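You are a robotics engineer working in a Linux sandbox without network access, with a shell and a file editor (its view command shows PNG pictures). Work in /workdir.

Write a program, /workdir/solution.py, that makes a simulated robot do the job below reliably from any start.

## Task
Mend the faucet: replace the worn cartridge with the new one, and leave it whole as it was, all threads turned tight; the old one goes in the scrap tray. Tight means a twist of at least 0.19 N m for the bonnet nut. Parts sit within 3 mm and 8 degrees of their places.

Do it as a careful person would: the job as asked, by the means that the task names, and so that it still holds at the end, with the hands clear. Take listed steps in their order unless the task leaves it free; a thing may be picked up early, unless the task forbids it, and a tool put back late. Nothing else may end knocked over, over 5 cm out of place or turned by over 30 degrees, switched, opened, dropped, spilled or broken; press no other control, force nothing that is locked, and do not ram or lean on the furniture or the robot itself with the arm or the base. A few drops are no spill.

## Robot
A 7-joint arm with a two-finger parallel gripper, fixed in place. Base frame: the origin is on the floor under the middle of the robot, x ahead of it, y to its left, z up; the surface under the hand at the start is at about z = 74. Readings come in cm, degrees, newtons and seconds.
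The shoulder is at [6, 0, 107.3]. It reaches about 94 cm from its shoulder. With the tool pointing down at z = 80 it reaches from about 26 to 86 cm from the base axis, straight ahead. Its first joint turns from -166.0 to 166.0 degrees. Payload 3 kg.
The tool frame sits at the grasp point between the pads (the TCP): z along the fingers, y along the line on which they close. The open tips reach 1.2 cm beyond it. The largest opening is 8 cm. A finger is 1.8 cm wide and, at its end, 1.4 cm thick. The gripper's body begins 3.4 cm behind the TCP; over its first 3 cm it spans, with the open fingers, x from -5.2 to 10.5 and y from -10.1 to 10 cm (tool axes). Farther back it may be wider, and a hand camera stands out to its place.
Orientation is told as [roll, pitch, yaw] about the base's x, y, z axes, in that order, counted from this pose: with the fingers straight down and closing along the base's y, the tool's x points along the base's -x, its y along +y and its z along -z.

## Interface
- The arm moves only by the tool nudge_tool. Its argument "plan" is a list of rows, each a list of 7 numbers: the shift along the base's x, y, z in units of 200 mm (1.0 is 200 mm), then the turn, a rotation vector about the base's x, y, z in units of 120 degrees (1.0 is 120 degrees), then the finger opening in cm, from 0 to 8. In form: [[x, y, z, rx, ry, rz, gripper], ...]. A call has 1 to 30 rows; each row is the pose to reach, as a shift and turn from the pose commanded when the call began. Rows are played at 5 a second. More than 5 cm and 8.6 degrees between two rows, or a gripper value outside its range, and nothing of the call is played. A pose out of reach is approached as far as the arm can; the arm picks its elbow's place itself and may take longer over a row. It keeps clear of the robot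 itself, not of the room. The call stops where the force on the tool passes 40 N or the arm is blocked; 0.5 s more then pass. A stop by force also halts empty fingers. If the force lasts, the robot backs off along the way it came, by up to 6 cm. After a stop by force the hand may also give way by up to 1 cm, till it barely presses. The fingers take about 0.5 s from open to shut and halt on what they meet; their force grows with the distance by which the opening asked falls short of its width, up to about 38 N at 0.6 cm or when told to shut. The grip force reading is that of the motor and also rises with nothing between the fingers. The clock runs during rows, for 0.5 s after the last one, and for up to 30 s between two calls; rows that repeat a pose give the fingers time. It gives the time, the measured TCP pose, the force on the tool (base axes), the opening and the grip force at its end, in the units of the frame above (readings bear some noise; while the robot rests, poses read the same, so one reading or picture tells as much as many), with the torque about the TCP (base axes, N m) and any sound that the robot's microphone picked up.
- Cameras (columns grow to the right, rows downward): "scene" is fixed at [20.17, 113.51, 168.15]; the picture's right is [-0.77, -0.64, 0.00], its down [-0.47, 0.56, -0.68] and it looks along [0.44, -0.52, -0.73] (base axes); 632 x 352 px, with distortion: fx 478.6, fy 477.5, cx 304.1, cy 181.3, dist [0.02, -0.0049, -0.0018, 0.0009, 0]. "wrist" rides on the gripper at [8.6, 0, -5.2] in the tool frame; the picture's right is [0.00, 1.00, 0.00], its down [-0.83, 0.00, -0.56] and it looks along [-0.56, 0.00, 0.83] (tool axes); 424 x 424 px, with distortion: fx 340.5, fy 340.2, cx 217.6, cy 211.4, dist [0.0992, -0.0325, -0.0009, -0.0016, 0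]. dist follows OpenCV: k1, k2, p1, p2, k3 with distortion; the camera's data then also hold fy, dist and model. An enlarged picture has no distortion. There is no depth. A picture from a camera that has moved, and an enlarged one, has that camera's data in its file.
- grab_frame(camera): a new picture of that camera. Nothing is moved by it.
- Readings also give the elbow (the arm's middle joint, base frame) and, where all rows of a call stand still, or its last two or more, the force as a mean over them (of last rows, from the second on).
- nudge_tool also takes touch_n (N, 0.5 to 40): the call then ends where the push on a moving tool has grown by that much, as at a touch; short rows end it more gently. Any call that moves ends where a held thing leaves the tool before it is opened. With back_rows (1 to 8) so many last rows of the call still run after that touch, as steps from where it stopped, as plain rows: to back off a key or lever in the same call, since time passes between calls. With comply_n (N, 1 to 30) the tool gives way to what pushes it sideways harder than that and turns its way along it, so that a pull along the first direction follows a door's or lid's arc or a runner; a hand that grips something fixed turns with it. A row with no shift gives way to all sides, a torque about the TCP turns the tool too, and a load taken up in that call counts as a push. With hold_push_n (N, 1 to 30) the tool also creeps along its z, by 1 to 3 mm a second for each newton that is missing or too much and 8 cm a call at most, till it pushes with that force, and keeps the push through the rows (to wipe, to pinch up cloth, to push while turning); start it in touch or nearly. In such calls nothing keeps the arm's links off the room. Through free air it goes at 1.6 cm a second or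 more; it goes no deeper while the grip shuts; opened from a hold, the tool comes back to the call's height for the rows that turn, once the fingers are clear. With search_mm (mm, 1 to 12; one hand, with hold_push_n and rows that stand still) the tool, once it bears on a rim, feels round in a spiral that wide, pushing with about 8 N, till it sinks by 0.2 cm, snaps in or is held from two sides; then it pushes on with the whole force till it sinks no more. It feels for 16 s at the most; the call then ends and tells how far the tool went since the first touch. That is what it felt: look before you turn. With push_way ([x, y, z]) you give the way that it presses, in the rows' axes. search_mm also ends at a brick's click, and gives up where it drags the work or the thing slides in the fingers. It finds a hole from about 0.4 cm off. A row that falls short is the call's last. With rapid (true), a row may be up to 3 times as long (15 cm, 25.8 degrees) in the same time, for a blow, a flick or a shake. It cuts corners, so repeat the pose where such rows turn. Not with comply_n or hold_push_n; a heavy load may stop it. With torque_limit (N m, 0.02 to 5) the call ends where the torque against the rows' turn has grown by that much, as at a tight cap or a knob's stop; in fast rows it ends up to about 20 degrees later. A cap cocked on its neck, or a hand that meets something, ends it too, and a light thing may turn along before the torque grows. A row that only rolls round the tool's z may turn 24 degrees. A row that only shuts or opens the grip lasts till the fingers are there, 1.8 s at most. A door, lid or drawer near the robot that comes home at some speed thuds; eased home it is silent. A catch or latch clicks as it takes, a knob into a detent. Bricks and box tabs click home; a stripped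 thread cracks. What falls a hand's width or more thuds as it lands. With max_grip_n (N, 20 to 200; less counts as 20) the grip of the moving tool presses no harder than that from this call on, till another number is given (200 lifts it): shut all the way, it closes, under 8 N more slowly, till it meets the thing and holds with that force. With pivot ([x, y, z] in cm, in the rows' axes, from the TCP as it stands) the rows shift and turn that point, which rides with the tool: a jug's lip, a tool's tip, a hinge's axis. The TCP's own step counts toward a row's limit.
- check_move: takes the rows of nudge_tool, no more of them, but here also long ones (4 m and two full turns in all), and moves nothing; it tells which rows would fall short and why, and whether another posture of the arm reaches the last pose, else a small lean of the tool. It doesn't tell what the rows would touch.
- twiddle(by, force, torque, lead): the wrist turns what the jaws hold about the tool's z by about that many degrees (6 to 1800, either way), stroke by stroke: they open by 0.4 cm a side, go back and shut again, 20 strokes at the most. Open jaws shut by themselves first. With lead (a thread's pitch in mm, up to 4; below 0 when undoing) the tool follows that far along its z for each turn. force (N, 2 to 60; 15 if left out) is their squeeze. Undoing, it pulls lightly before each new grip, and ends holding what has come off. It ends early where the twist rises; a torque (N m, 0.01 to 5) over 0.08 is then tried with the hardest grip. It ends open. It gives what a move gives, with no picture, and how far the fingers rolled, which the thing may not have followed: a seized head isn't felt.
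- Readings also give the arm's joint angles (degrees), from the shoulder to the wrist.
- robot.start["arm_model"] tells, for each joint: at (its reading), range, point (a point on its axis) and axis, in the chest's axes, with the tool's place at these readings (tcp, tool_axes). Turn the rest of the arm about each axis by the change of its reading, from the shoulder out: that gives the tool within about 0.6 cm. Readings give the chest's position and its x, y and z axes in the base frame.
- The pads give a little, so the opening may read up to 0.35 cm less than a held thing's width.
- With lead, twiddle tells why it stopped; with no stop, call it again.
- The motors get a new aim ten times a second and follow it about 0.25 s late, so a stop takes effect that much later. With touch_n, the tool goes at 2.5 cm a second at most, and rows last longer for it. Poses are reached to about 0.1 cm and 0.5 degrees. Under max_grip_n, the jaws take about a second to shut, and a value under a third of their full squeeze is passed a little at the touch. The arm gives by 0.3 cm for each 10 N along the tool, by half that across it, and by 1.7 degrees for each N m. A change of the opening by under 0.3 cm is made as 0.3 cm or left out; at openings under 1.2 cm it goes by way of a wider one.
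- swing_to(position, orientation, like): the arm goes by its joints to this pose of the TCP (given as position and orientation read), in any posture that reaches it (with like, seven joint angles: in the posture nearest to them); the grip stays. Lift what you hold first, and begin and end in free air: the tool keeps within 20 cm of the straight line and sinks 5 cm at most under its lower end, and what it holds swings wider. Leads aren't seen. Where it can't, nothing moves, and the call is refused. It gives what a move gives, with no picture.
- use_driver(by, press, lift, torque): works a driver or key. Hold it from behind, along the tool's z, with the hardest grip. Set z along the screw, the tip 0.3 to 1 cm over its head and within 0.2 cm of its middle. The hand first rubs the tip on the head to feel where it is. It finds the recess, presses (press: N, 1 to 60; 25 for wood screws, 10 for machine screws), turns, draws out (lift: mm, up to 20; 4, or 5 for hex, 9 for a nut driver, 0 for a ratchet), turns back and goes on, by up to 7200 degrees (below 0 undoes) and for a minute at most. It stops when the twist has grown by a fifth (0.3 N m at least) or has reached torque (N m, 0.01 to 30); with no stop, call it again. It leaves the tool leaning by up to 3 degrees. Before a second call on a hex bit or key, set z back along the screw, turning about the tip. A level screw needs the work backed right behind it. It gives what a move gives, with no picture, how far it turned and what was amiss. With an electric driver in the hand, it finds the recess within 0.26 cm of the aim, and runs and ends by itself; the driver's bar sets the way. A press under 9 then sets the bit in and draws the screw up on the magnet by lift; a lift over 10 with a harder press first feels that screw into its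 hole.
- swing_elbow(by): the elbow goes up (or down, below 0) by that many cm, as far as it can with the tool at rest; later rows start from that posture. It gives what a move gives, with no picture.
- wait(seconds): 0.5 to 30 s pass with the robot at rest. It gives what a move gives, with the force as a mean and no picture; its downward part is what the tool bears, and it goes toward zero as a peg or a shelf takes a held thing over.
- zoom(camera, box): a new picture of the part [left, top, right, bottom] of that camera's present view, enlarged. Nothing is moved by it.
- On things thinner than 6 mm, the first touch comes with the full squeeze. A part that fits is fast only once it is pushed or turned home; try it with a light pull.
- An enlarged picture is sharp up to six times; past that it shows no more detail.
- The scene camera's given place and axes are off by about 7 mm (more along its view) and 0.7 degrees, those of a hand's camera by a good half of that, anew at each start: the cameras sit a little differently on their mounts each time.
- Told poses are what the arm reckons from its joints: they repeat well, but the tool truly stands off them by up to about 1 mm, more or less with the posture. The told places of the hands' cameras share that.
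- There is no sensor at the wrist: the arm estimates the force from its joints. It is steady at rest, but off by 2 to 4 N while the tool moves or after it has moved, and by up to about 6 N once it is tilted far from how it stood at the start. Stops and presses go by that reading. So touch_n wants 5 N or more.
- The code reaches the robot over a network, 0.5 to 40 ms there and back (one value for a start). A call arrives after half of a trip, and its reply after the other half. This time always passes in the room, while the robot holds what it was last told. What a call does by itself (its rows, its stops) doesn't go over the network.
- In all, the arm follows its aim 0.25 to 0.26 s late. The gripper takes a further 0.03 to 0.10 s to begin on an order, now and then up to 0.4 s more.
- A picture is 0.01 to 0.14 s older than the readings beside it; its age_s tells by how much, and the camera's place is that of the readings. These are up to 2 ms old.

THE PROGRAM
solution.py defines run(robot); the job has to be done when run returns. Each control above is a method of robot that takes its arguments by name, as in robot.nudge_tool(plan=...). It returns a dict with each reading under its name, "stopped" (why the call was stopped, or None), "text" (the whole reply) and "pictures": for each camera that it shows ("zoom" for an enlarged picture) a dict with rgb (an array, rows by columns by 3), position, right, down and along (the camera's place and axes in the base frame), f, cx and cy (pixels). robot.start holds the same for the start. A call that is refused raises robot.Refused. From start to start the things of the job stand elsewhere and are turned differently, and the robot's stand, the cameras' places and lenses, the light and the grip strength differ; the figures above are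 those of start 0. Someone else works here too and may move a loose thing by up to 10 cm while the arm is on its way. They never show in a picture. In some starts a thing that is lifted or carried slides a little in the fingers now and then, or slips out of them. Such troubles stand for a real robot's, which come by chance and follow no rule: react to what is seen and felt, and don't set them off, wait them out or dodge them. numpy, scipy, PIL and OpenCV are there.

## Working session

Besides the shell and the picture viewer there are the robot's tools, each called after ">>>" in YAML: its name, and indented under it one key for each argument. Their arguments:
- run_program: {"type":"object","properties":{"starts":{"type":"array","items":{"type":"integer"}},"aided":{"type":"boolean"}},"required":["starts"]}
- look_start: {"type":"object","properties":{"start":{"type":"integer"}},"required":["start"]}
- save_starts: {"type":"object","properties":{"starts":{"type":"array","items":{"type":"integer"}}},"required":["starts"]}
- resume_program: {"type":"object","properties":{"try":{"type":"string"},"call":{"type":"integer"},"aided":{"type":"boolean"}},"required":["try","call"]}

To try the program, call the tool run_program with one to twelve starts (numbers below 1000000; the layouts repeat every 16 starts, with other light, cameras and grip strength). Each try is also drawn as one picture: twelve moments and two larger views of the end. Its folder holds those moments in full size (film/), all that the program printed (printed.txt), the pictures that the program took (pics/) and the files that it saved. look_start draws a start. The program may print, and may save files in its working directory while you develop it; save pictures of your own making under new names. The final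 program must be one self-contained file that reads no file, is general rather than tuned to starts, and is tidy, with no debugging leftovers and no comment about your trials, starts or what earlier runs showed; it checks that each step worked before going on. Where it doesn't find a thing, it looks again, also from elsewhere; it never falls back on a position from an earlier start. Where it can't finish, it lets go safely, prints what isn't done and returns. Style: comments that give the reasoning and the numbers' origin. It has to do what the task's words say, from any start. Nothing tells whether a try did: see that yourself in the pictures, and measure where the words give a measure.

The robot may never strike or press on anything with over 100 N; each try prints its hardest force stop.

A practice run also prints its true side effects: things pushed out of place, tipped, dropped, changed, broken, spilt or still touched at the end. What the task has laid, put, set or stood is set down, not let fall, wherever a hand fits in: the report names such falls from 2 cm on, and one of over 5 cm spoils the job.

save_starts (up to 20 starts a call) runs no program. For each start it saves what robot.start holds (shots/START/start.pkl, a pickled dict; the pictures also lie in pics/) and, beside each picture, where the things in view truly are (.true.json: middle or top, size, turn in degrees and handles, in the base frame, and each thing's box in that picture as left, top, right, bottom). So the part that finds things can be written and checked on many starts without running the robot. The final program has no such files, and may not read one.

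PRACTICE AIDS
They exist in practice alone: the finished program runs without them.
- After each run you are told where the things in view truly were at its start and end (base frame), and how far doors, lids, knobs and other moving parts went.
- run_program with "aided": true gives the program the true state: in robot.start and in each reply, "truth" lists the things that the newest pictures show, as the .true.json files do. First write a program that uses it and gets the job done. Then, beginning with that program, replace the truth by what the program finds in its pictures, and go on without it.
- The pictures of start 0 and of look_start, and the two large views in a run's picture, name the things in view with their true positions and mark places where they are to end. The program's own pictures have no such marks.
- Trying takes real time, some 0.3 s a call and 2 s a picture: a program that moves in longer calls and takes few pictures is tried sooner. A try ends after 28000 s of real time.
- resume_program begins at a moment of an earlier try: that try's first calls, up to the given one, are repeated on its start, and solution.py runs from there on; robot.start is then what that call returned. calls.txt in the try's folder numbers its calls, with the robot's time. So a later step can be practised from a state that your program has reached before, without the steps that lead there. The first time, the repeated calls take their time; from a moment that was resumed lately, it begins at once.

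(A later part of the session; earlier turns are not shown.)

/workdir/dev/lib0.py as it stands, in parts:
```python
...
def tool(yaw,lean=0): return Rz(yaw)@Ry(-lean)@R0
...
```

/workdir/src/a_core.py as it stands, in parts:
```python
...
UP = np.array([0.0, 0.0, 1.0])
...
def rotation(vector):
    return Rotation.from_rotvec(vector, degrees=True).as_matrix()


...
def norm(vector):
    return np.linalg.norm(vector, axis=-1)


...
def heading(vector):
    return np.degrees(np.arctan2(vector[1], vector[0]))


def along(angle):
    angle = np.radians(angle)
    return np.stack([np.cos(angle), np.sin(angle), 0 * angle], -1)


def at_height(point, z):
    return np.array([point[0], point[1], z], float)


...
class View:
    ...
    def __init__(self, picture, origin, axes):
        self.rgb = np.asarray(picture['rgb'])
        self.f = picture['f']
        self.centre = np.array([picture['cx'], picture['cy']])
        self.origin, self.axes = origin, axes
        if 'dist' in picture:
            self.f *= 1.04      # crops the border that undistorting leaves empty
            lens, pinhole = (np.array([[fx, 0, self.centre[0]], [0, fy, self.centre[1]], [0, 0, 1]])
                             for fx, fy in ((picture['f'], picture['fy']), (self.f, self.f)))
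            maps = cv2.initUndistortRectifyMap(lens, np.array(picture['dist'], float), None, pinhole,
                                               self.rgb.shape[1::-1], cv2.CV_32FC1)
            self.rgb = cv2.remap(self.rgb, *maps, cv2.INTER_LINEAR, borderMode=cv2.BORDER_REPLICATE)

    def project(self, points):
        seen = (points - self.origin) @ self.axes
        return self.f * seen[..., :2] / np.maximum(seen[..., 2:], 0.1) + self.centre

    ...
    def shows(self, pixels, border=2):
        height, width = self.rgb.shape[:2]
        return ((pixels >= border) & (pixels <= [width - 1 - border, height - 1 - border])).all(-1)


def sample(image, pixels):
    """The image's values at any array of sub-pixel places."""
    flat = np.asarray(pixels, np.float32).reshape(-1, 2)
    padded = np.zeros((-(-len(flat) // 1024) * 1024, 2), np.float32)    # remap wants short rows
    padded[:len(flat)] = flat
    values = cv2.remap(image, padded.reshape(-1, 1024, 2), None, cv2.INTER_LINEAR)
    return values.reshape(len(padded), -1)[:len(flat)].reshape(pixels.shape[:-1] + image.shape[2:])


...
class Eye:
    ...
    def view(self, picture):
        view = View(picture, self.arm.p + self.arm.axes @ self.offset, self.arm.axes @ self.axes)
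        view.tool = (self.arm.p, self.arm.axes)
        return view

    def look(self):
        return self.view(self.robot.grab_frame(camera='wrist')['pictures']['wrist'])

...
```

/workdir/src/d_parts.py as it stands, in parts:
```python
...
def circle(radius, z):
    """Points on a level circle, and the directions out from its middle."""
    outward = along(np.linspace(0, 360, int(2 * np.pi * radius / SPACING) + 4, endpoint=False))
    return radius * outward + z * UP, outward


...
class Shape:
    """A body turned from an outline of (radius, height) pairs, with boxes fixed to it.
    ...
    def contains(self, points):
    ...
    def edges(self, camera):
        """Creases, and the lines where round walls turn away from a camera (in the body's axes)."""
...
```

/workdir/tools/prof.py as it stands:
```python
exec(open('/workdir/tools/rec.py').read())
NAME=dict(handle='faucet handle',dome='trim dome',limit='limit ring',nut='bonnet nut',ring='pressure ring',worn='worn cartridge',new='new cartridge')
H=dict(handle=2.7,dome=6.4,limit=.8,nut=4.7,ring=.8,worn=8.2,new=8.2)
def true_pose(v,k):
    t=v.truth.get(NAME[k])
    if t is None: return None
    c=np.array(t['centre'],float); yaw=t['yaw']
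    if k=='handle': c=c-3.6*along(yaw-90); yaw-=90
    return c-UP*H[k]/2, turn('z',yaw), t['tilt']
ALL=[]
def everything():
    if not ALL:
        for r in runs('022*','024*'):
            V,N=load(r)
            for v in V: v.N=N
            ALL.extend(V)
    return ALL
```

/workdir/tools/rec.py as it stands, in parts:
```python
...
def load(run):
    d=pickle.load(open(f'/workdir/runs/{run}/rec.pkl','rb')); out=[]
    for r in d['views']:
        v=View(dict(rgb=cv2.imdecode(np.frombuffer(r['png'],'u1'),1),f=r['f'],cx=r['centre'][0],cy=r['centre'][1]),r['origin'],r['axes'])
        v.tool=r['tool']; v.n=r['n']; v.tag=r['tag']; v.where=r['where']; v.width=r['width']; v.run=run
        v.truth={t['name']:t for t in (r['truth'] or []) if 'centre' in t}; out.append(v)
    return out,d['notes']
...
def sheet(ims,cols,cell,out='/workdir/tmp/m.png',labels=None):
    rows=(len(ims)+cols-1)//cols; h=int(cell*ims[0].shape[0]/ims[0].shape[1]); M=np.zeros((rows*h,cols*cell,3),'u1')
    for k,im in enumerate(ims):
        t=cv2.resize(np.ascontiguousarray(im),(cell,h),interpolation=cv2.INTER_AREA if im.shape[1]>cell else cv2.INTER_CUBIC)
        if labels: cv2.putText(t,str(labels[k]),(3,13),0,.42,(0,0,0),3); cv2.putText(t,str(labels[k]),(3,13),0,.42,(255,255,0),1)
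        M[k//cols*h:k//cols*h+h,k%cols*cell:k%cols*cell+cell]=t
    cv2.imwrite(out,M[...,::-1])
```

View /workdir/tmp/m.png

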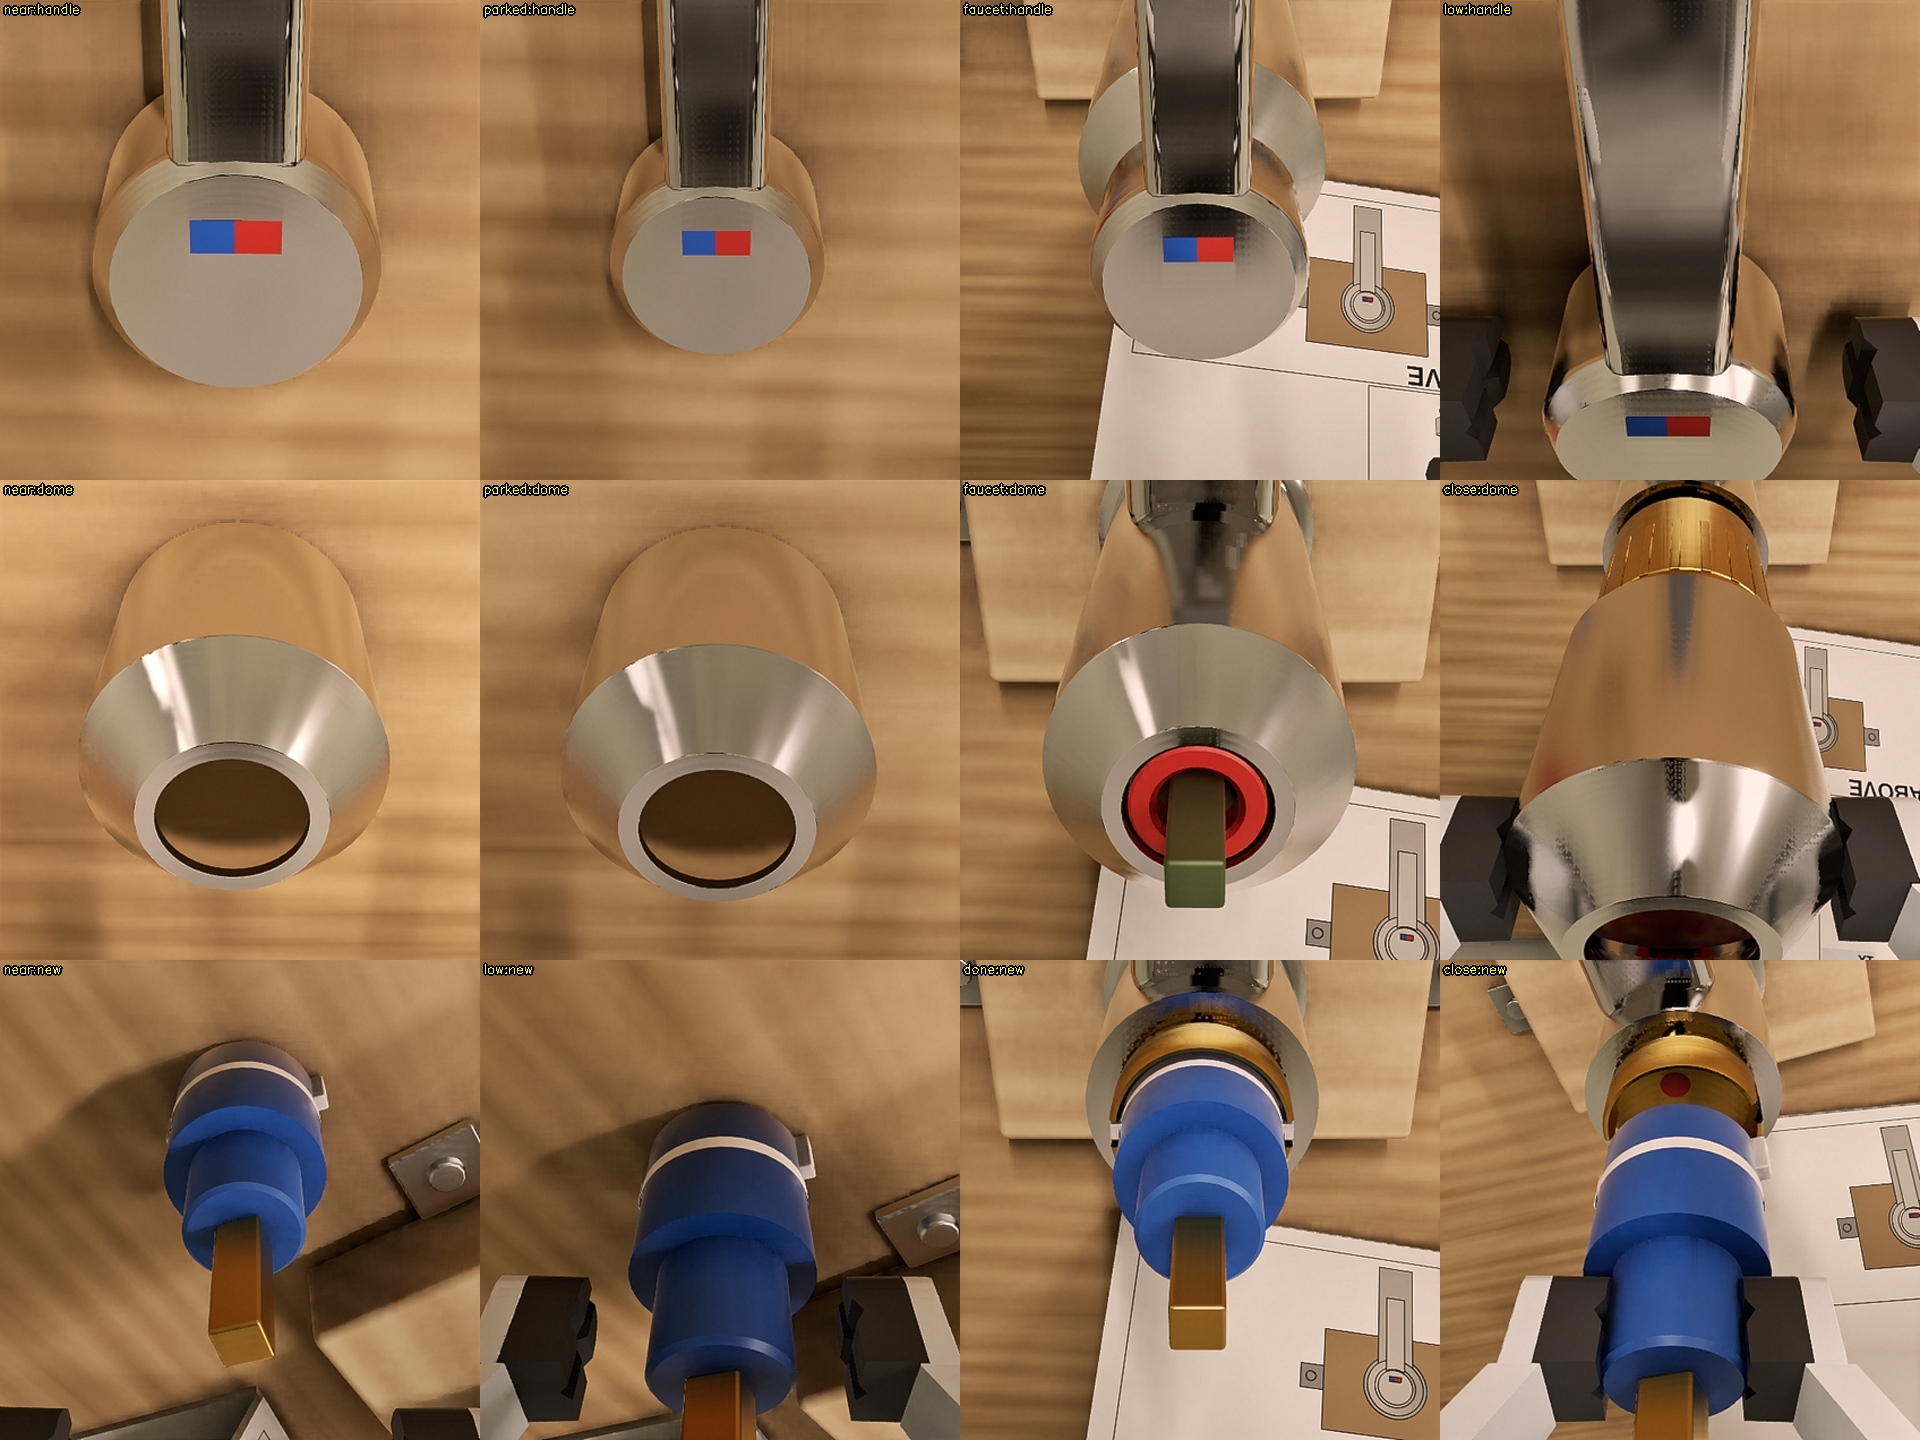

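```bash
cd /workdir && cat > src/e_fit.py <<'E'


# ------------------------------------------------- fitting shapes to pictures
# A pose is (place of the foot's middle, axes). Chrome mirrors the table, so parts are
# recognised by their edges, and colour only says where to look.

def placed(pose, points):
    return pose[0] + points @ pose[1].T


def unhidden(view, shape, pose, points):
    """Which of a body's points neither the body itself nor the fingers hide from the camera."""
    toward = (view.origin - pose[0]) @ pose[1] - points
    rays = points[:, None] + (toward / norm(toward)[:, None])[:, None] * np.arange(0.1, 10, 0.12)[:, None]
    x, y, z = np.moveaxis((placed(pose, rays) - view.tool[0]) @ view.tool[1], -1, 0)
    beside = abs(y) - view.width / 2
    fingers = (beside > 0) & (beside < 2.0 - 0.5 * z) & (abs(x) < 1.1) & (z < 1.3)
    return ~(shape.contains(rays) | fingers).any(1)


def visible_edges(view, shape, pose):
    """The edge points that the view should show, with their pixels and the normals there."""
    points, directions = shape.edges((view.origin - pose[0]) @ pose[1])
    keep = unhidden(view, shape, pose, points)
    pixels = view.project(placed(pose, points[keep]))
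    ahead = view.project(placed(pose, points[keep] + 0.01 * directions[keep])) - pixels
    return points[keep], pixels, ahead[:, ::-1] * [1, -1] / (norm(ahead)[:, None] + 1e-9)


def edge_field(view, blur):
    """Each pixel's contrast, squared, along twice the angle of its gradient: light-to-dark and
    dark-to-light then count alike. Logarithms take out the light, and hue counts 2.5-fold."""
    if blur not in view.fields:
        logs = np.log(cv2.GaussianBlur(view.rgb.astype(np.float32), (0, 0), blur) + 15)
        logs += 1.5 * (logs - logs.mean(-1, keepdims=True))
        dx, dy = (cv2.Sobel(logs, -1, *order) * blur / 3 for order in ((1, 0), (0, 1)))
        view.fields[blur] = np.stack([(dx * dx - dy * dy).sum(-1), (2 * dx * dy).sum(-1)], -1)
    return view.fields[blur]


def contrast_across(field, pixels, normals):
    doubled = np.stack([normals[..., 0] ** 2 - normals[..., 1] ** 2, 2 * normals.prod(-1)], -1)
    values = sample(field, pixels)
    return (values * doubled).sum(-1), norm(values)


FAINT = 0.2 ** 2     # the squared contrast of strong wood grain


def match_edges(view, shape, pose, window):
    """For each visible edge point: how far off (cm) the picture's edge lies, and how surely."""
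    points, pixels, normals = visible_edges(view, shape, pose)
    shown = view.shows(pixels, 4)
    points, pixels, normals = points[shown], pixels[shown], normals[shown]
    scale = view.f / norm(placed(pose, shape.middle) - view.origin)
    spread = max(window * scale, 0.8)
    steps = np.arange(-2.5 * spread - 1, 2.5 * spread + 1, 0.5)
    across, total = contrast_across(edge_field(view, 1.0), pixels[:, None] + normals[:, None] * steps[:, None],
                                    normals[:, None])
    across = np.maximum(2 * across - total, 0)        # none is left of an edge 30 degrees askew
    before, here, after = across[:, :-2], across[:, 1:-1], across[:, 2:]
    peaks = steps[1:-1] + 0.25 * (after - before) / np.maximum(2 * here - before - after, 1e-9)
    odds = ((here > before) & (here >= after)) * here / (here + FAINT) * np.exp(-0.5 * (peaks / spread) ** 2)
    return points, normals / scale, (odds * peaks).sum(1) / (odds.sum(1) + 1e-9) / scale, odds.max(1)


def fit(views, shape, guess, slack, frame=np.eye(3), reach=0.4):
    """Moves a pose until the shape's edges lie on those in the views. Returns it with the share
    of edges that were found. slack: how far it may shift along and turn about frame's axes."""
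    pivot = placed(guess, shape.middle)

    def moved(x):
        spin = rotation(frame @ x[3:])
        return pivot + frame @ x[:3] + spin @ (guess[0] - pivot), spin @ guess[1]

    x = np.zeros(6)
    for window in np.geomspace(reach, 0.035, 12):
        pose = moved(x)
        rows, misses = [np.diag(1 / np.array(slack, float))], [-x / slack]
        for view in views:
            points, normals, offsets, sureness = match_edges(view, shape, pose, window)
            pixels = view.project(placed(pose, points))
            slopes = np.stack([((view.project(placed(moved(x + 1e-3 * unit), points)) - pixels) * normals).sum(-1)
                               for unit in np.eye(6)], -1) / 1e-3
            weight = np.sqrt(sureness) / (2 * window)       # neighbours err alike, hence the 2
            rows.append(slopes * weight[:, None])
            misses.append(offsets * weight)
        x += np.linalg.lstsq(np.vstack(rows), np.concatenate(misses), rcond=None)[0]
    pose = moved(x)
    found = np.concatenate([match_edges(view, shape, pose, 0.05)[3] for view in views])
    return pose, found.sum() / max(len(found), 20)
E
python3 - <<'E'
s=open('/workdir/src/a_core.py').read()
s=s.replace("""        self.origin, self.axes = origin, axes
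        if 'dist'""","""        self.origin, self.axes = origin, axes
        self.fields = {}
        if 'dist'""")
s=s.replace("""        view.tool = (self.arm.p, self.arm.axes)
""","""        view.tool, view.width = (self.arm.p, self.arm.axes), self.arm.width
""")
open('/workdir/src/a_core.py','w').write(s)
E
cat >> tools/prof.py <<'E'
def overlay(v,shape,pose,size=848,col=(0,255,0)):
    k=size/v.rgb.shape[1]; im=cv2.resize(v.rgb,None,fx=k,fy=k,interpolation=cv2.INTER_CUBIC)
    _,px,n=visible_edges(v,shape,pose)
    for p in (px+.5)*k-.5:
        if abs(p).max()<5000: cv2.circle(im,tuple(np.rint(p*8).astype(int)),10,col,-1,cv2.LINE_AA,3)
    return im
E
cat > tmp/a.py <<'E'
exec(open('/workdir/tools/prof.py').read())
import time
S=dict(
 ring=Shape([(1.3,0),(1.83,0),(1.83,.8),(1.3,.8)]),
 limit=Shape([(.72,0),(1.13,0),(1.13,.8),(.72,.8)]),
 nut=Shape([(2.1,0),(2.4,0),(2.4,4.7),(1.3,4.7),(1.3,4.4),(2.1,4.4)]),
 dome=Shape([(2.55,0),(2.75,0),(2.75,4.8),(1.6,6.4),(1.3,6.4),(1.3,6.2),(2.55,4.7)]),
 new=Shape([(0,0),(1.75,0),(1.75,3.4),(1.2,3.4),(1.2,5.25),(1.05,5.4),(0,5.4)],[[(-.42,-.42,5.4),(.42,.42,8.2)]]),
 handle=Shape([(0,0),(2,0),(2,2.4),(1.7,2.7),(0,2.7)]))
A=everything(); ims=[]
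for k,sh in S.items():
    rs=np.arange(.4,3.0,.02); zs=np.arange(-.3,sh.height+.3,.02) if k!='new' else np.arange(-.3,5.8,.02)
    acc=np.zeros((len(zs),len(rs))); n=0; out=[]
    for v in A:
        if v.tag not in ['%s:%s'%(t,k) for t in ('near','low','parked')]: continue
        tp=true_pose(v,k)
        if tp is None or tp[2]>0: continue
        p=at_height(tp[0],v.N['F'][2])
        pose,sc=fit([v],sh,(p,tp[1]),[.3,.3,.001,.01,.01,5],reach=.2); out.append([*(pose[0]-p)[:2],sc]); n+=1
        f=edge_field(v,1.0); h=heading(v.origin-pose[0])
        for a in np.arange(-110,111,10)+h:
            o=along(a); P=pose[0]+rs[None,:,None]*o+zs[:,None,None]*UP
            px=v.project(P); t=v.project(P+.01*np.cross(UP,o))-px; nn=t[...,::-1]*[1,-1]/norm(t)[...,None]
            c,tot=contrast_across(f,px,nn); c=np.maximum(2*c-tot,0); acc+=c/(c+.1)
    out=np.array(out); print(k,n,out.mean(0),out.std(0))
    im=cv2.applyColorMap((255*(acc/acc.max())**1.5).astype('u1')[::-1],cv2.COLORMAP_INFERNO)[...,::-1]; im=cv2.resize(im,None,fx=2.4,fy=2.4,interpolation=cv2.INTER_CUBIC)
    from scipy.ndimage import maximum_filter
    pk=np.argwhere((acc==maximum_filter(acc,5))&(acc>.3*acc.max())); pk=sorted(pk,key=lambda q:-acc[tuple(q)])[:12]
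    print('  ',' '.join('(%.2f,%.2f):%.2f'%(rs[j],zs[i],acc[i,j]/n/23) for i,j in pk))
    c=np.zeros((860,320,3),'u1'); c[-im.shape[0]:,:im.shape[1]]=im; ims.append(c)
sheet(ims,6,320,labels=list(S))
E
time python3 tmp/a.py
```

```text
ring 31 [-0.01 -0.04  0.68] [0.08 0.06 0.11]
   (1.24,0.74):0.82 (1.84,0.78):0.64 (1.86,0.10):0.63Traceback (most recent call last):
  File "/workdir/tmp/a.py", line 19, in <module>
    pose,sc=fit([v],sh,(p,tp[1]),[.3,.3,.001,.01,.01,5],reach=.2); out.append([*(pose[0]-p)[:2],sc]); n+=1
            ~~~^^^^^^^^^^^^^^^^^^^^^^^^^^^^^^^^^^^^^^^^^^^^^^^^^^
  File "<string>", line 605, in fit
  File "<string>", line 582, in match_edges
  File "<string>", line 567, in contrast_across
  File "<string>", line 228, in sample
cv2.error: OpenCV(4.12.0) /io/opencv/modules/imgproc/src/imgwarp.cpp:1703: error: (-215:Assertion failed) !_map1.empty() in function 'remap'


real	0m6.881s
user	0m6.414s
sys	0m0.594s
```

View /workdir/tmp/m.png

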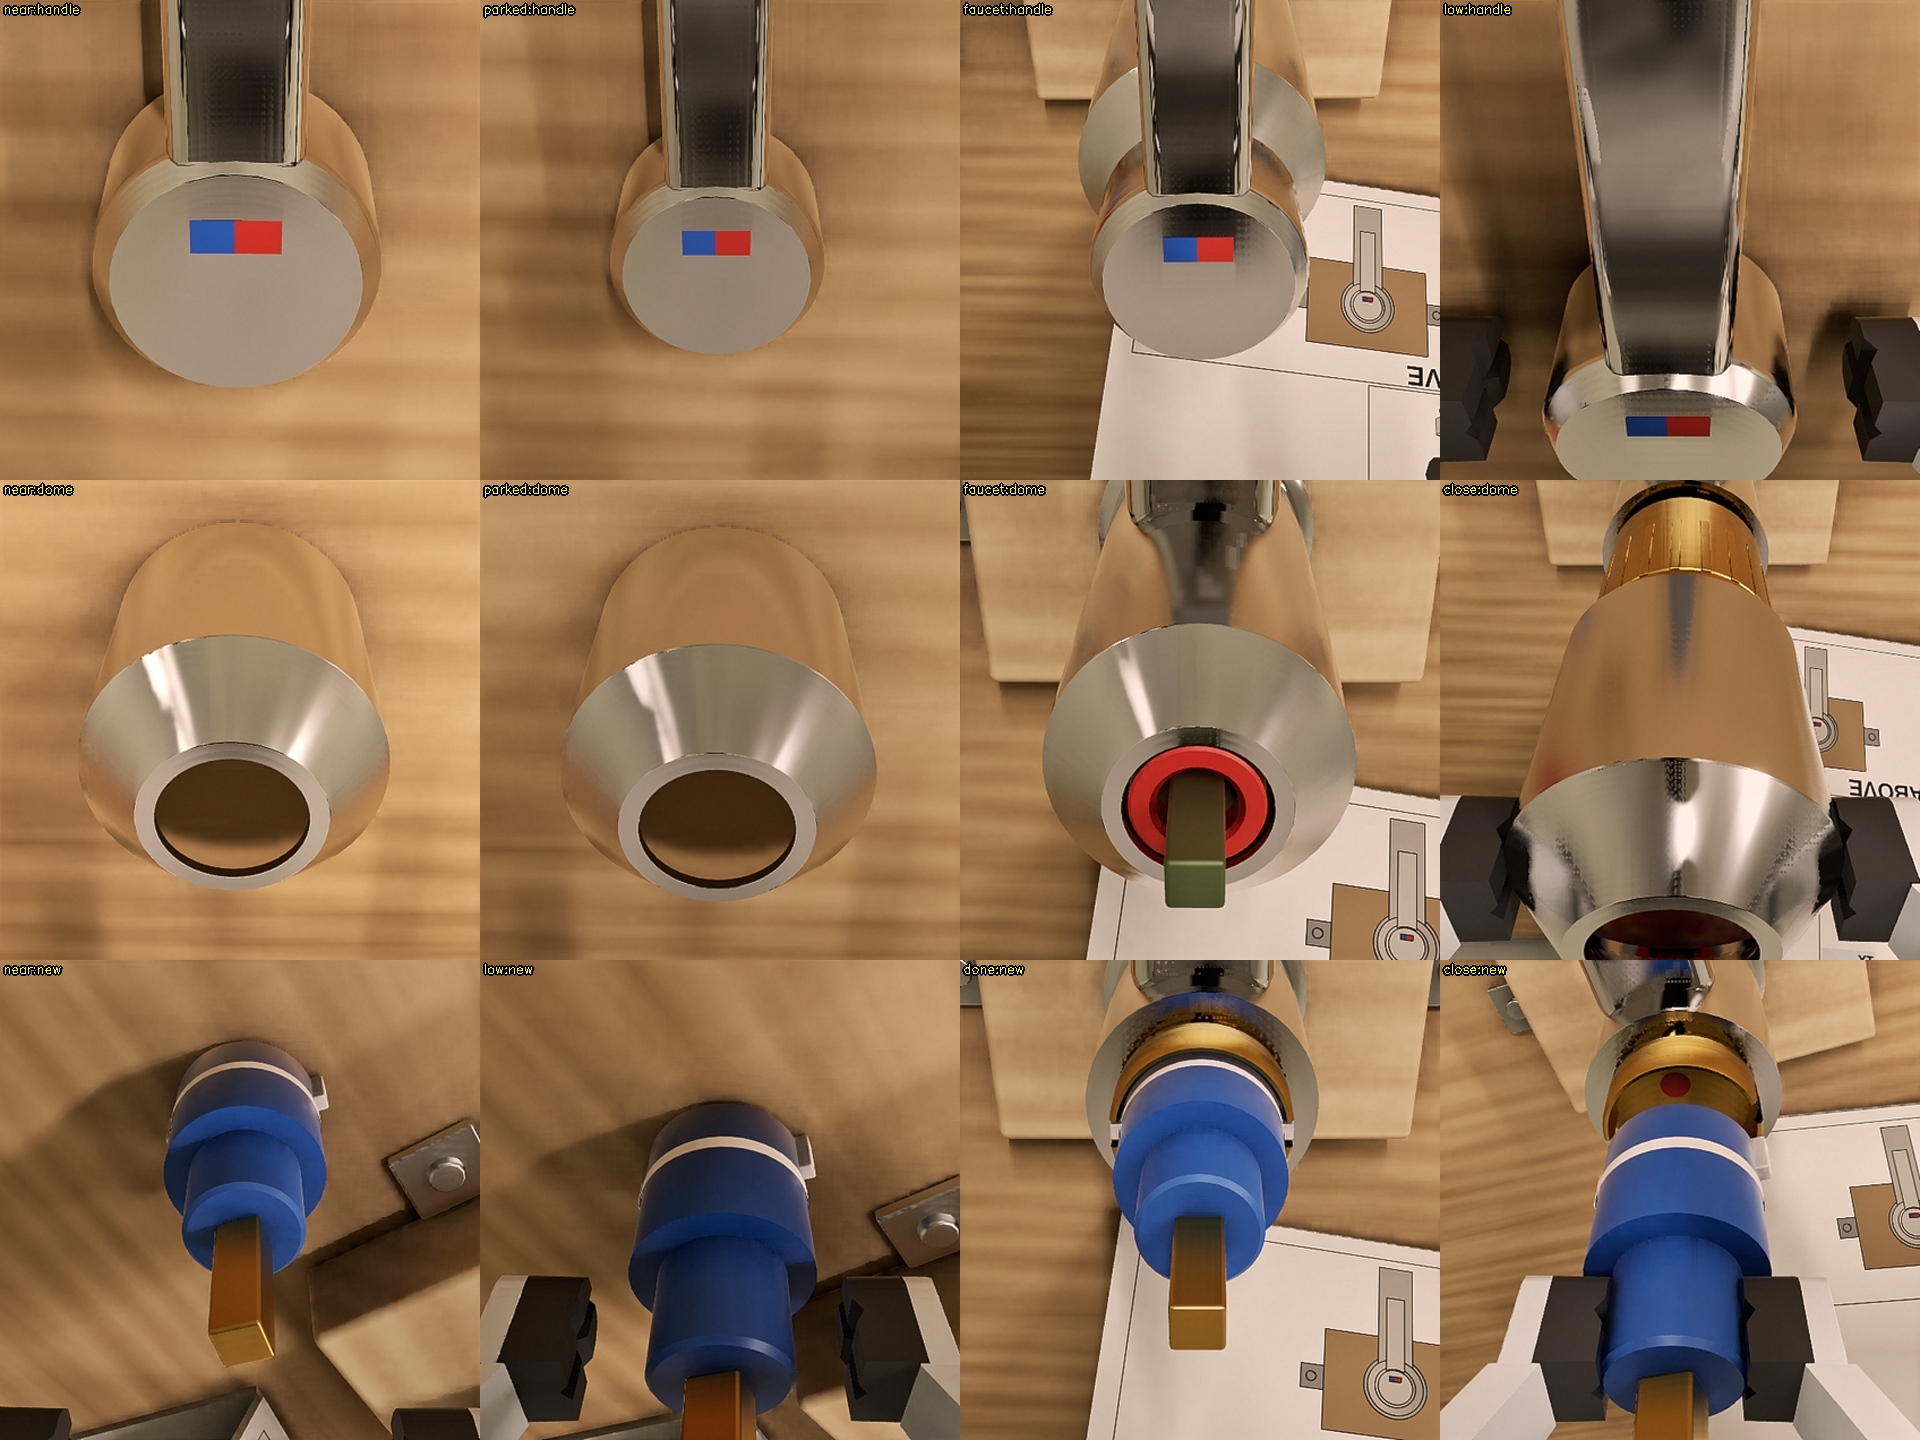

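```bash
cd /workdir && python3 - <<'E'
s=open('/workdir/src/a_core.py').read()
s=s.replace("padded = np.zeros((-(-len(flat) // 1024) * 1024, 2), np.float32)    # remap wants short rows","padded = np.zeros(((len(flat) // 1024 + 1) * 1024, 2), np.float32)    # remap wants short rows")
open('/workdir/src/a_core.py','w').write(s)
E
sed -i 's/        if tp is None or tp\[2\]>0: continue/        if tp is None or tp[2]>0 or norm(v.project(tp[0]+sh.middle)-212)>200: continue/' tmp/a.py; time python3 tmp/a.py
```

```text
ring 31 [-0.01 -0.04  0.68] [0.08 0.06 0.11]
   (1.24,0.74):0.82 (1.84,0.78):0.64 (1.86,0.10):0.63
limit 27 [-0.01 -0.04  0.77] [0.07 0.05 0.06]
   (0.70,0.72):0.83 (1.14,0.74):0.82 (1.14,0.04):0.71 (0.80,0.82):0.67 (0.60,0.42):0.57 (0.88,0.18):0.26
nut 27 [ 0.04 -0.02  0.65] [0.06 0.1  0.13]
   (1.28,4.70):0.80 (2.38,4.64):0.67 (2.36,4.74):0.60 (2.44,4.34):0.52 (2.34,-0.14):0.49 (2.14,4.14):0.32 (2.08,4.00):0.32 (2.04,3.92):0.31 (2.06,3.62):0.31 (2.00,3.50):0.30 (1.74,2.92):0.25
dome 26 [ 0.03 -0.02  0.48] [0.06 0.06 0.06]
   (1.26,6.36):0.69 (2.76,5.08):0.51 (1.60,6.38):0.36 (1.04,6.02):0.28 (1.46,6.68):0.28 (2.76,0.08):0.22 (2.78,0.14):0.22 (2.58,4.66):0.21
new 20 [ 0.01 -0.02  0.65] [0.06 0.1  0.11]
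   (1.74,3.38):0.75 (1.76,1.64):0.61 (1.20,5.28):0.61 (1.80,1.38):0.61 (1.10,5.38):0.46 (0.56,5.54):0.46 (1.78,0.20):0.44 (1.74,0.06):0.44 (0.42,5.38):0.37 (1.22,3.42):0.36 (1.78,2.70):0.29 (1.76,2.30):0.26
handle 26 [ 0.02 -0.03  0.55] [0.05 0.06 0.11]
   (1.70,2.70):0.56 (2.00,0.18):0.32 (1.98,2.30):0.31 (0.68,1.38):0.28 (0.66,1.94):0.28 (1.76,2.46):0.26 (1.88,2.10):0.26 (0.42,1.56):0.21 (0.60,2.72):0.20 (0.74,0.78):0.20 (0.40,2.40):0.18 (1.54,2.36):0.17
real	0m22.926s
user	0m22.411s
sys	0m0.675s
```

View /workdir/tmp/m.png

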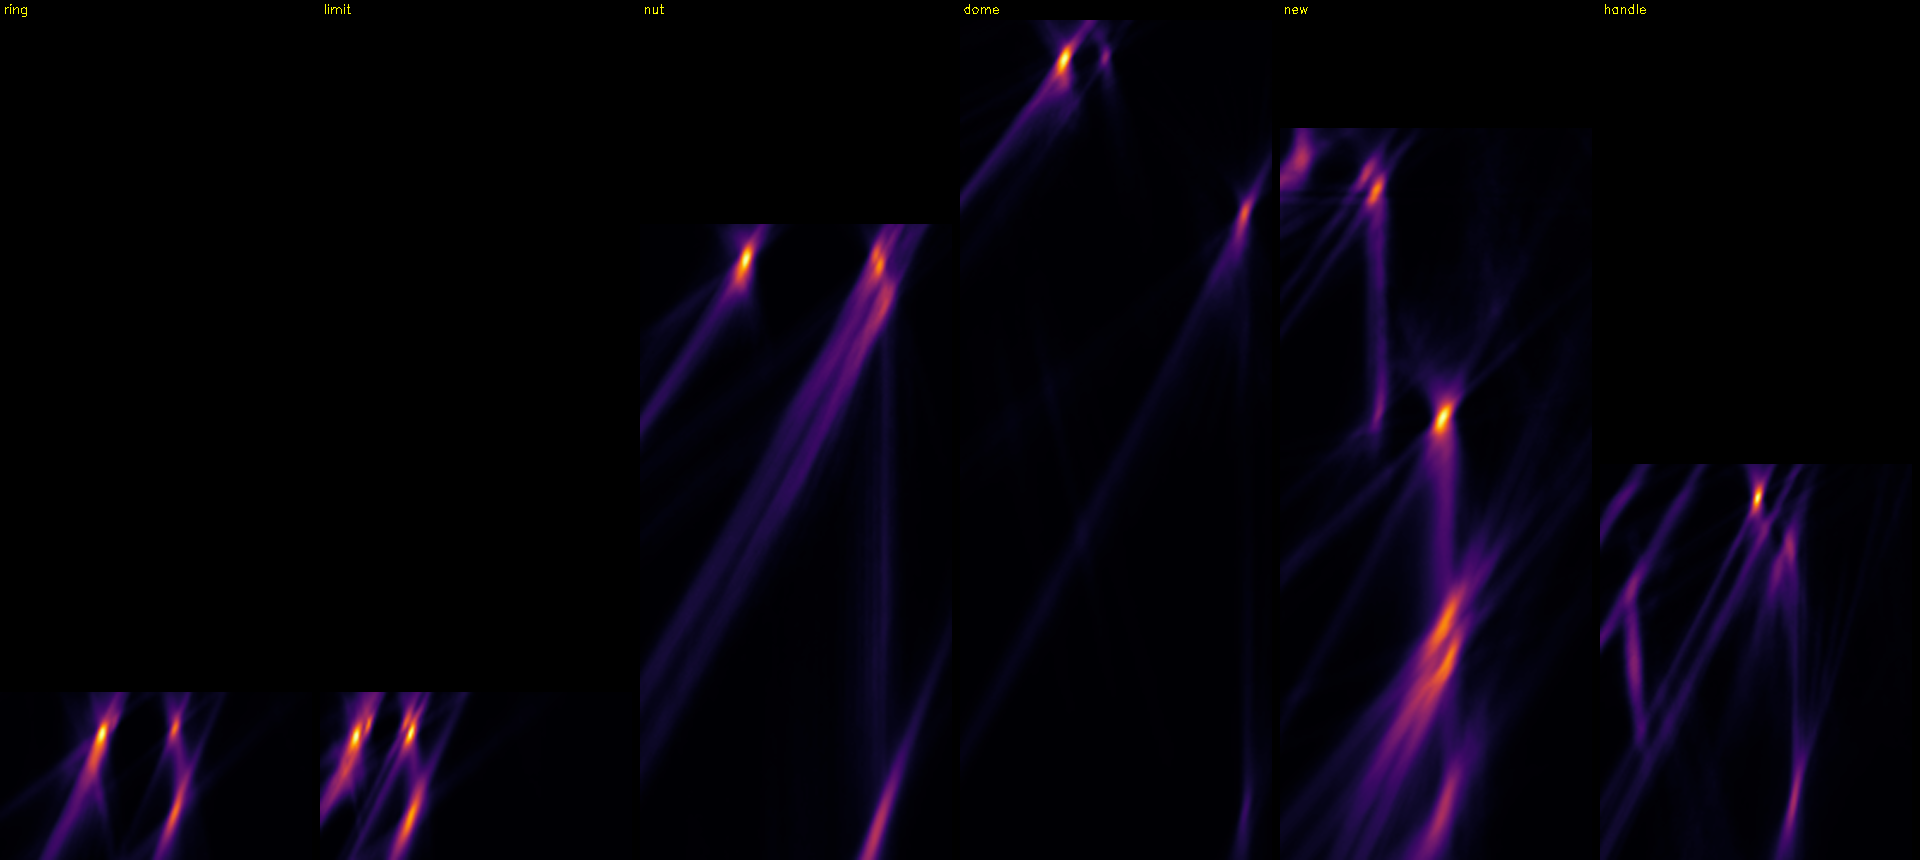

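```bash
cd /workdir && cat > tmp/a.py <<'E'
exec(open('/workdir/tools/prof.py').read())
D=dict(
 ring=([(1.25,0.05),(1.85,0.05),(1.85,.76),(1.25,.76)],[]),
 limit=([(.7,0.05),(1.14,0.05),(1.14,.75),(.7,.75)],[]),
 nut=([(2.1,0),(2.38,0),(2.38,4.67),(1.28,4.7),(1.28,4.4),(2.1,4.4)],[]),
 dome=([(2.55,0),(2.75,0),(2.75,5.08),(1.6,6.4),(1.27,6.4),(1.27,6.2),(2.55,5.0)],[]),
 new=([(0,0),(1.75,0.1),(1.75,1.4),(1.75,1.65),(1.75,3.4),(1.2,3.4),(1.2,5.28),(1.08,5.4),(0,5.4)],[[(-.42,-.42,5.4),(.42,.42,8.2)],[(1.75,-.18,.3),(2.0,.18,1.3)],[(-2,-.18,.3),(-1.75,.18,1.3)]]),
 handle=([(0,0),(2,0),(2,2.35),(1.7,2.7),(0,2.7)],[[(1.8,-.9,1.8),(9.2,.9,2.5)],[(.63,-.6,2.7),(1.23,.6,2.71)]]))
A=everything()
for k in sys.argv[1:]:
    O,B=map(lambda a:np.array(a,float),D[k]); B=B.reshape(-1,2,3)
    views=[]
    for v in A:
        if v.tag.split(':')[-1]!=k: continue
        t=v.tag.split(':')[0]; tp=true_pose(v,k)
        if tp is None or t not in('near','low','parked','faucet','done','around','held','carried','over','close','let','nearfull','wide') or tp[2]>3 or norm(v.project(tp[0]+UP*H[k]/2)-212)>200: continue
        if t in ('nearfull','wide') and k!='handle': continue
        views.append((v,t,(tp[0]+UP*(v.N['F'][2]-74),tp[1])))
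    for it in range(4):
        sh=Shape(O,B); n=O.size+B.size; Hs=np.eye(n)*30; g=np.zeros(n); sc=[]
        for v,t,tp in views[it%2::2]:
            free=t in('held','carried','over','close') or (k=='handle' and t in('faucet','done','around','let'))
            pose,s=fit([v],sh,tp,[.3,.3,.04]+([2,2,5] if free else [.01,.01,5]),reach=.2); sc.append(s)
            P,nn,off,w=match_edges(v,sh,pose,.1 if it<2 else .05); px=v.project(placed(pose,P))
            d=lambda q:((v.project(placed(pose,P+1e-3*q))-px)*nn).sum(-1)/1e-3
            r=norm(P[:,:2]); J=np.zeros((len(P),n)); dr=d(P*[1,1,0]/r[:,None]); dx=[d(e) for e in np.eye(3)]
            for i,(a,b) in enumerate(O):
                m=(abs(r-a)<1e-6)&(abs(P[:,2]-b)<1e-6); J[m,2*i]=dr[m]; J[m,2*i+1]=dx[2][m]
            for i,bx in enumerate(B):
                ins=((P>bx[0]-1e-6)&(P<bx[1]+1e-6)).all(1)
                for s_ in (0,1):
                    for ax in range(3):
                        m=ins&(abs(P[:,ax]-bx[s_,ax])<1e-6); J[m,O.size+6*i+3*s_+ax]=dx[ax][m]
            Hs+=J.T@(J*w[:,None]); g+=J.T@(off*w)
        dlt=np.linalg.solve(Hs,g); O+=dlt[:O.size].reshape(O.shape); B+=dlt[O.size:].reshape(B.shape)
        if k=='handle': B[1,1,2]=B[1,0,2]+.01
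    print(k,len(views),'score %.2f'%np.mean(sc),np.round(O,3).tolist(),np.round(B,2).tolist())
E
(python3 tmp/a.py ring limit nut > tmp/o1 & python3 tmp/a.py dome new handle > tmp/o2; wait; cat tmp/o1 tmp/o2)
```

```text
ring 108 score 0.65 [[1.268, 0.075], [1.849, 0.04], [1.843, 0.79], [1.246, 0.726]] []
limit 101 score 0.77 [[0.716, 0.081], [1.138, 0.041], [1.129, 0.771], [0.698, 0.715]] []
nut 100 score 0.72 [[2.102, 0.004], [2.364, -0.039], [2.364, 4.663], [1.251, 4.706], [1.295, 4.38], [2.1, 4.4]] []
dome 102 score 0.62 [[2.515, -0.019], [2.745, -0.056], [2.757, 5.086], [1.599, 6.39], [1.239, 6.365], [1.225, 6.297], [2.572, 5.039]] []
new 58 score 0.74 [[0.0, 0.0], [1.715, 0.095], [1.763, 1.335], [1.771, 1.687], [1.737, 3.388], [1.19, 3.385], [1.192, 5.289], [1.108, 5.4], [0.0, 5.4]] [[[-0.43, -0.42, 5.44], [0.44, 0.41, 8.17]], [[1.73, -0.21, 0.28], [1.99, 0.22, 1.28]], [[-2.0, -0.19, 0.28], [-1.74, 0.19, 1.29]]]
handle 104 score 0.65 [[0.0, 0.0], [1.987, 0.048], [1.993, 2.25], [1.723, 2.707], [0.0, 2.7]] [[[1.78, -0.84, 1.84], [9.16, 0.85, 2.49]], [[0.55, -0.62, 2.72], [1.11, 0.61, 2.73]]]
```

```bash
cd /workdir && cat >> src/d_parts.py <<'E'


# Measured in enlarged pictures. Small chamfers count as one edge through their middle.
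LUGS_AND_STEM = [[(1.75, -0.2, 0.3), (2.0, 0.2, 1.3)], [(-2.0, -0.2, 0.3), (-1.75, 0.2, 1.3)],
                 [(-0.43, -0.43, 5.4), (0.43, 0.43, 8.18)]]
SHOULDER_AND_NECK = [(1.75, 3.4), (1.2, 3.4), (1.2, 5.29), (1.1, 5.4), (0, 5.4)]
WORN_SHAPE = Shape([(0, 0), (1.73, 0.08)] + SHOULDER_AND_NECK, LUGS_AND_STEM)
NEW_SHAPE = Shape([(0, 0), (1.73, 0.08), (1.76, 1.34), (1.76, 1.68)] + SHOULDER_AND_NECK, LUGS_AND_STEM)
RING_SHAPE = Shape([(1.26, 0.07), (1.845, 0.03), (1.845, 0.78), (1.25, 0.73)])
NUT_SHAPE = Shape([(2.1, 0), (2.37, 0), (2.37, 4.66), (1.26, 4.7), (1.28, 4.4), (2.1, 4.4)])
LIMIT_SHAPE = Shape([(0.71, 0.08), (1.135, 0.03), (1.135, 0.77), (0.7, 0.72)])
DOME_SHAPE = Shape([(2.55, 0), (2.75, 0), (2.75, 5.1), (1.6, 6.4), (1.25, 6.4), (1.25, 6.25), (2.55, 5.0)])
HANDLE_SHAPE = Shape([(0, 0), (2.0, 0.03), (2.0, 2.27), (1.72, 2.7), (0, 2.7)],
                     [[(1.8, -0.85, 1.85), (9.18, 0.85, 2.5)],          # lever
                      [(0.58, -0.61, 2.7), (1.14, 0.61, 2.71)]])        # mark
E
cat >> tools/prof.py <<'E'
SH=dict(handle=HANDLE_SHAPE,dome=DOME_SHAPE,limit=LIMIT_SHAPE,nut=NUT_SHAPE,ring=RING_SHAPE,worn=WORN_SHAPE,new=NEW_SHAPE)
E
cat > tmp/a.py <<'E'
exec(open('/workdir/tools/prof.py').read())
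V,N=load('024_start57'); ims=[];L=[]
for t in ['near:handle','nearfull:handle','close:handle','close:dome','close:nut','close:limit','close:ring','close:new']:
    v=[v for v in V if v.tag==t][0]; k=t.split(':')[1]; tp=true_pose(v,k)
    pose,s=fit([v],SH[k],tp[:2],[.3,.3,.1,2,2,5]); ims.append(overlay(v,SH[k],pose,480)); L.append('%s %.2f'%(t,s))
sheet(ims,4,480,labels=L)
E
python3 tmp/a.py
```

```text
(no output)
```

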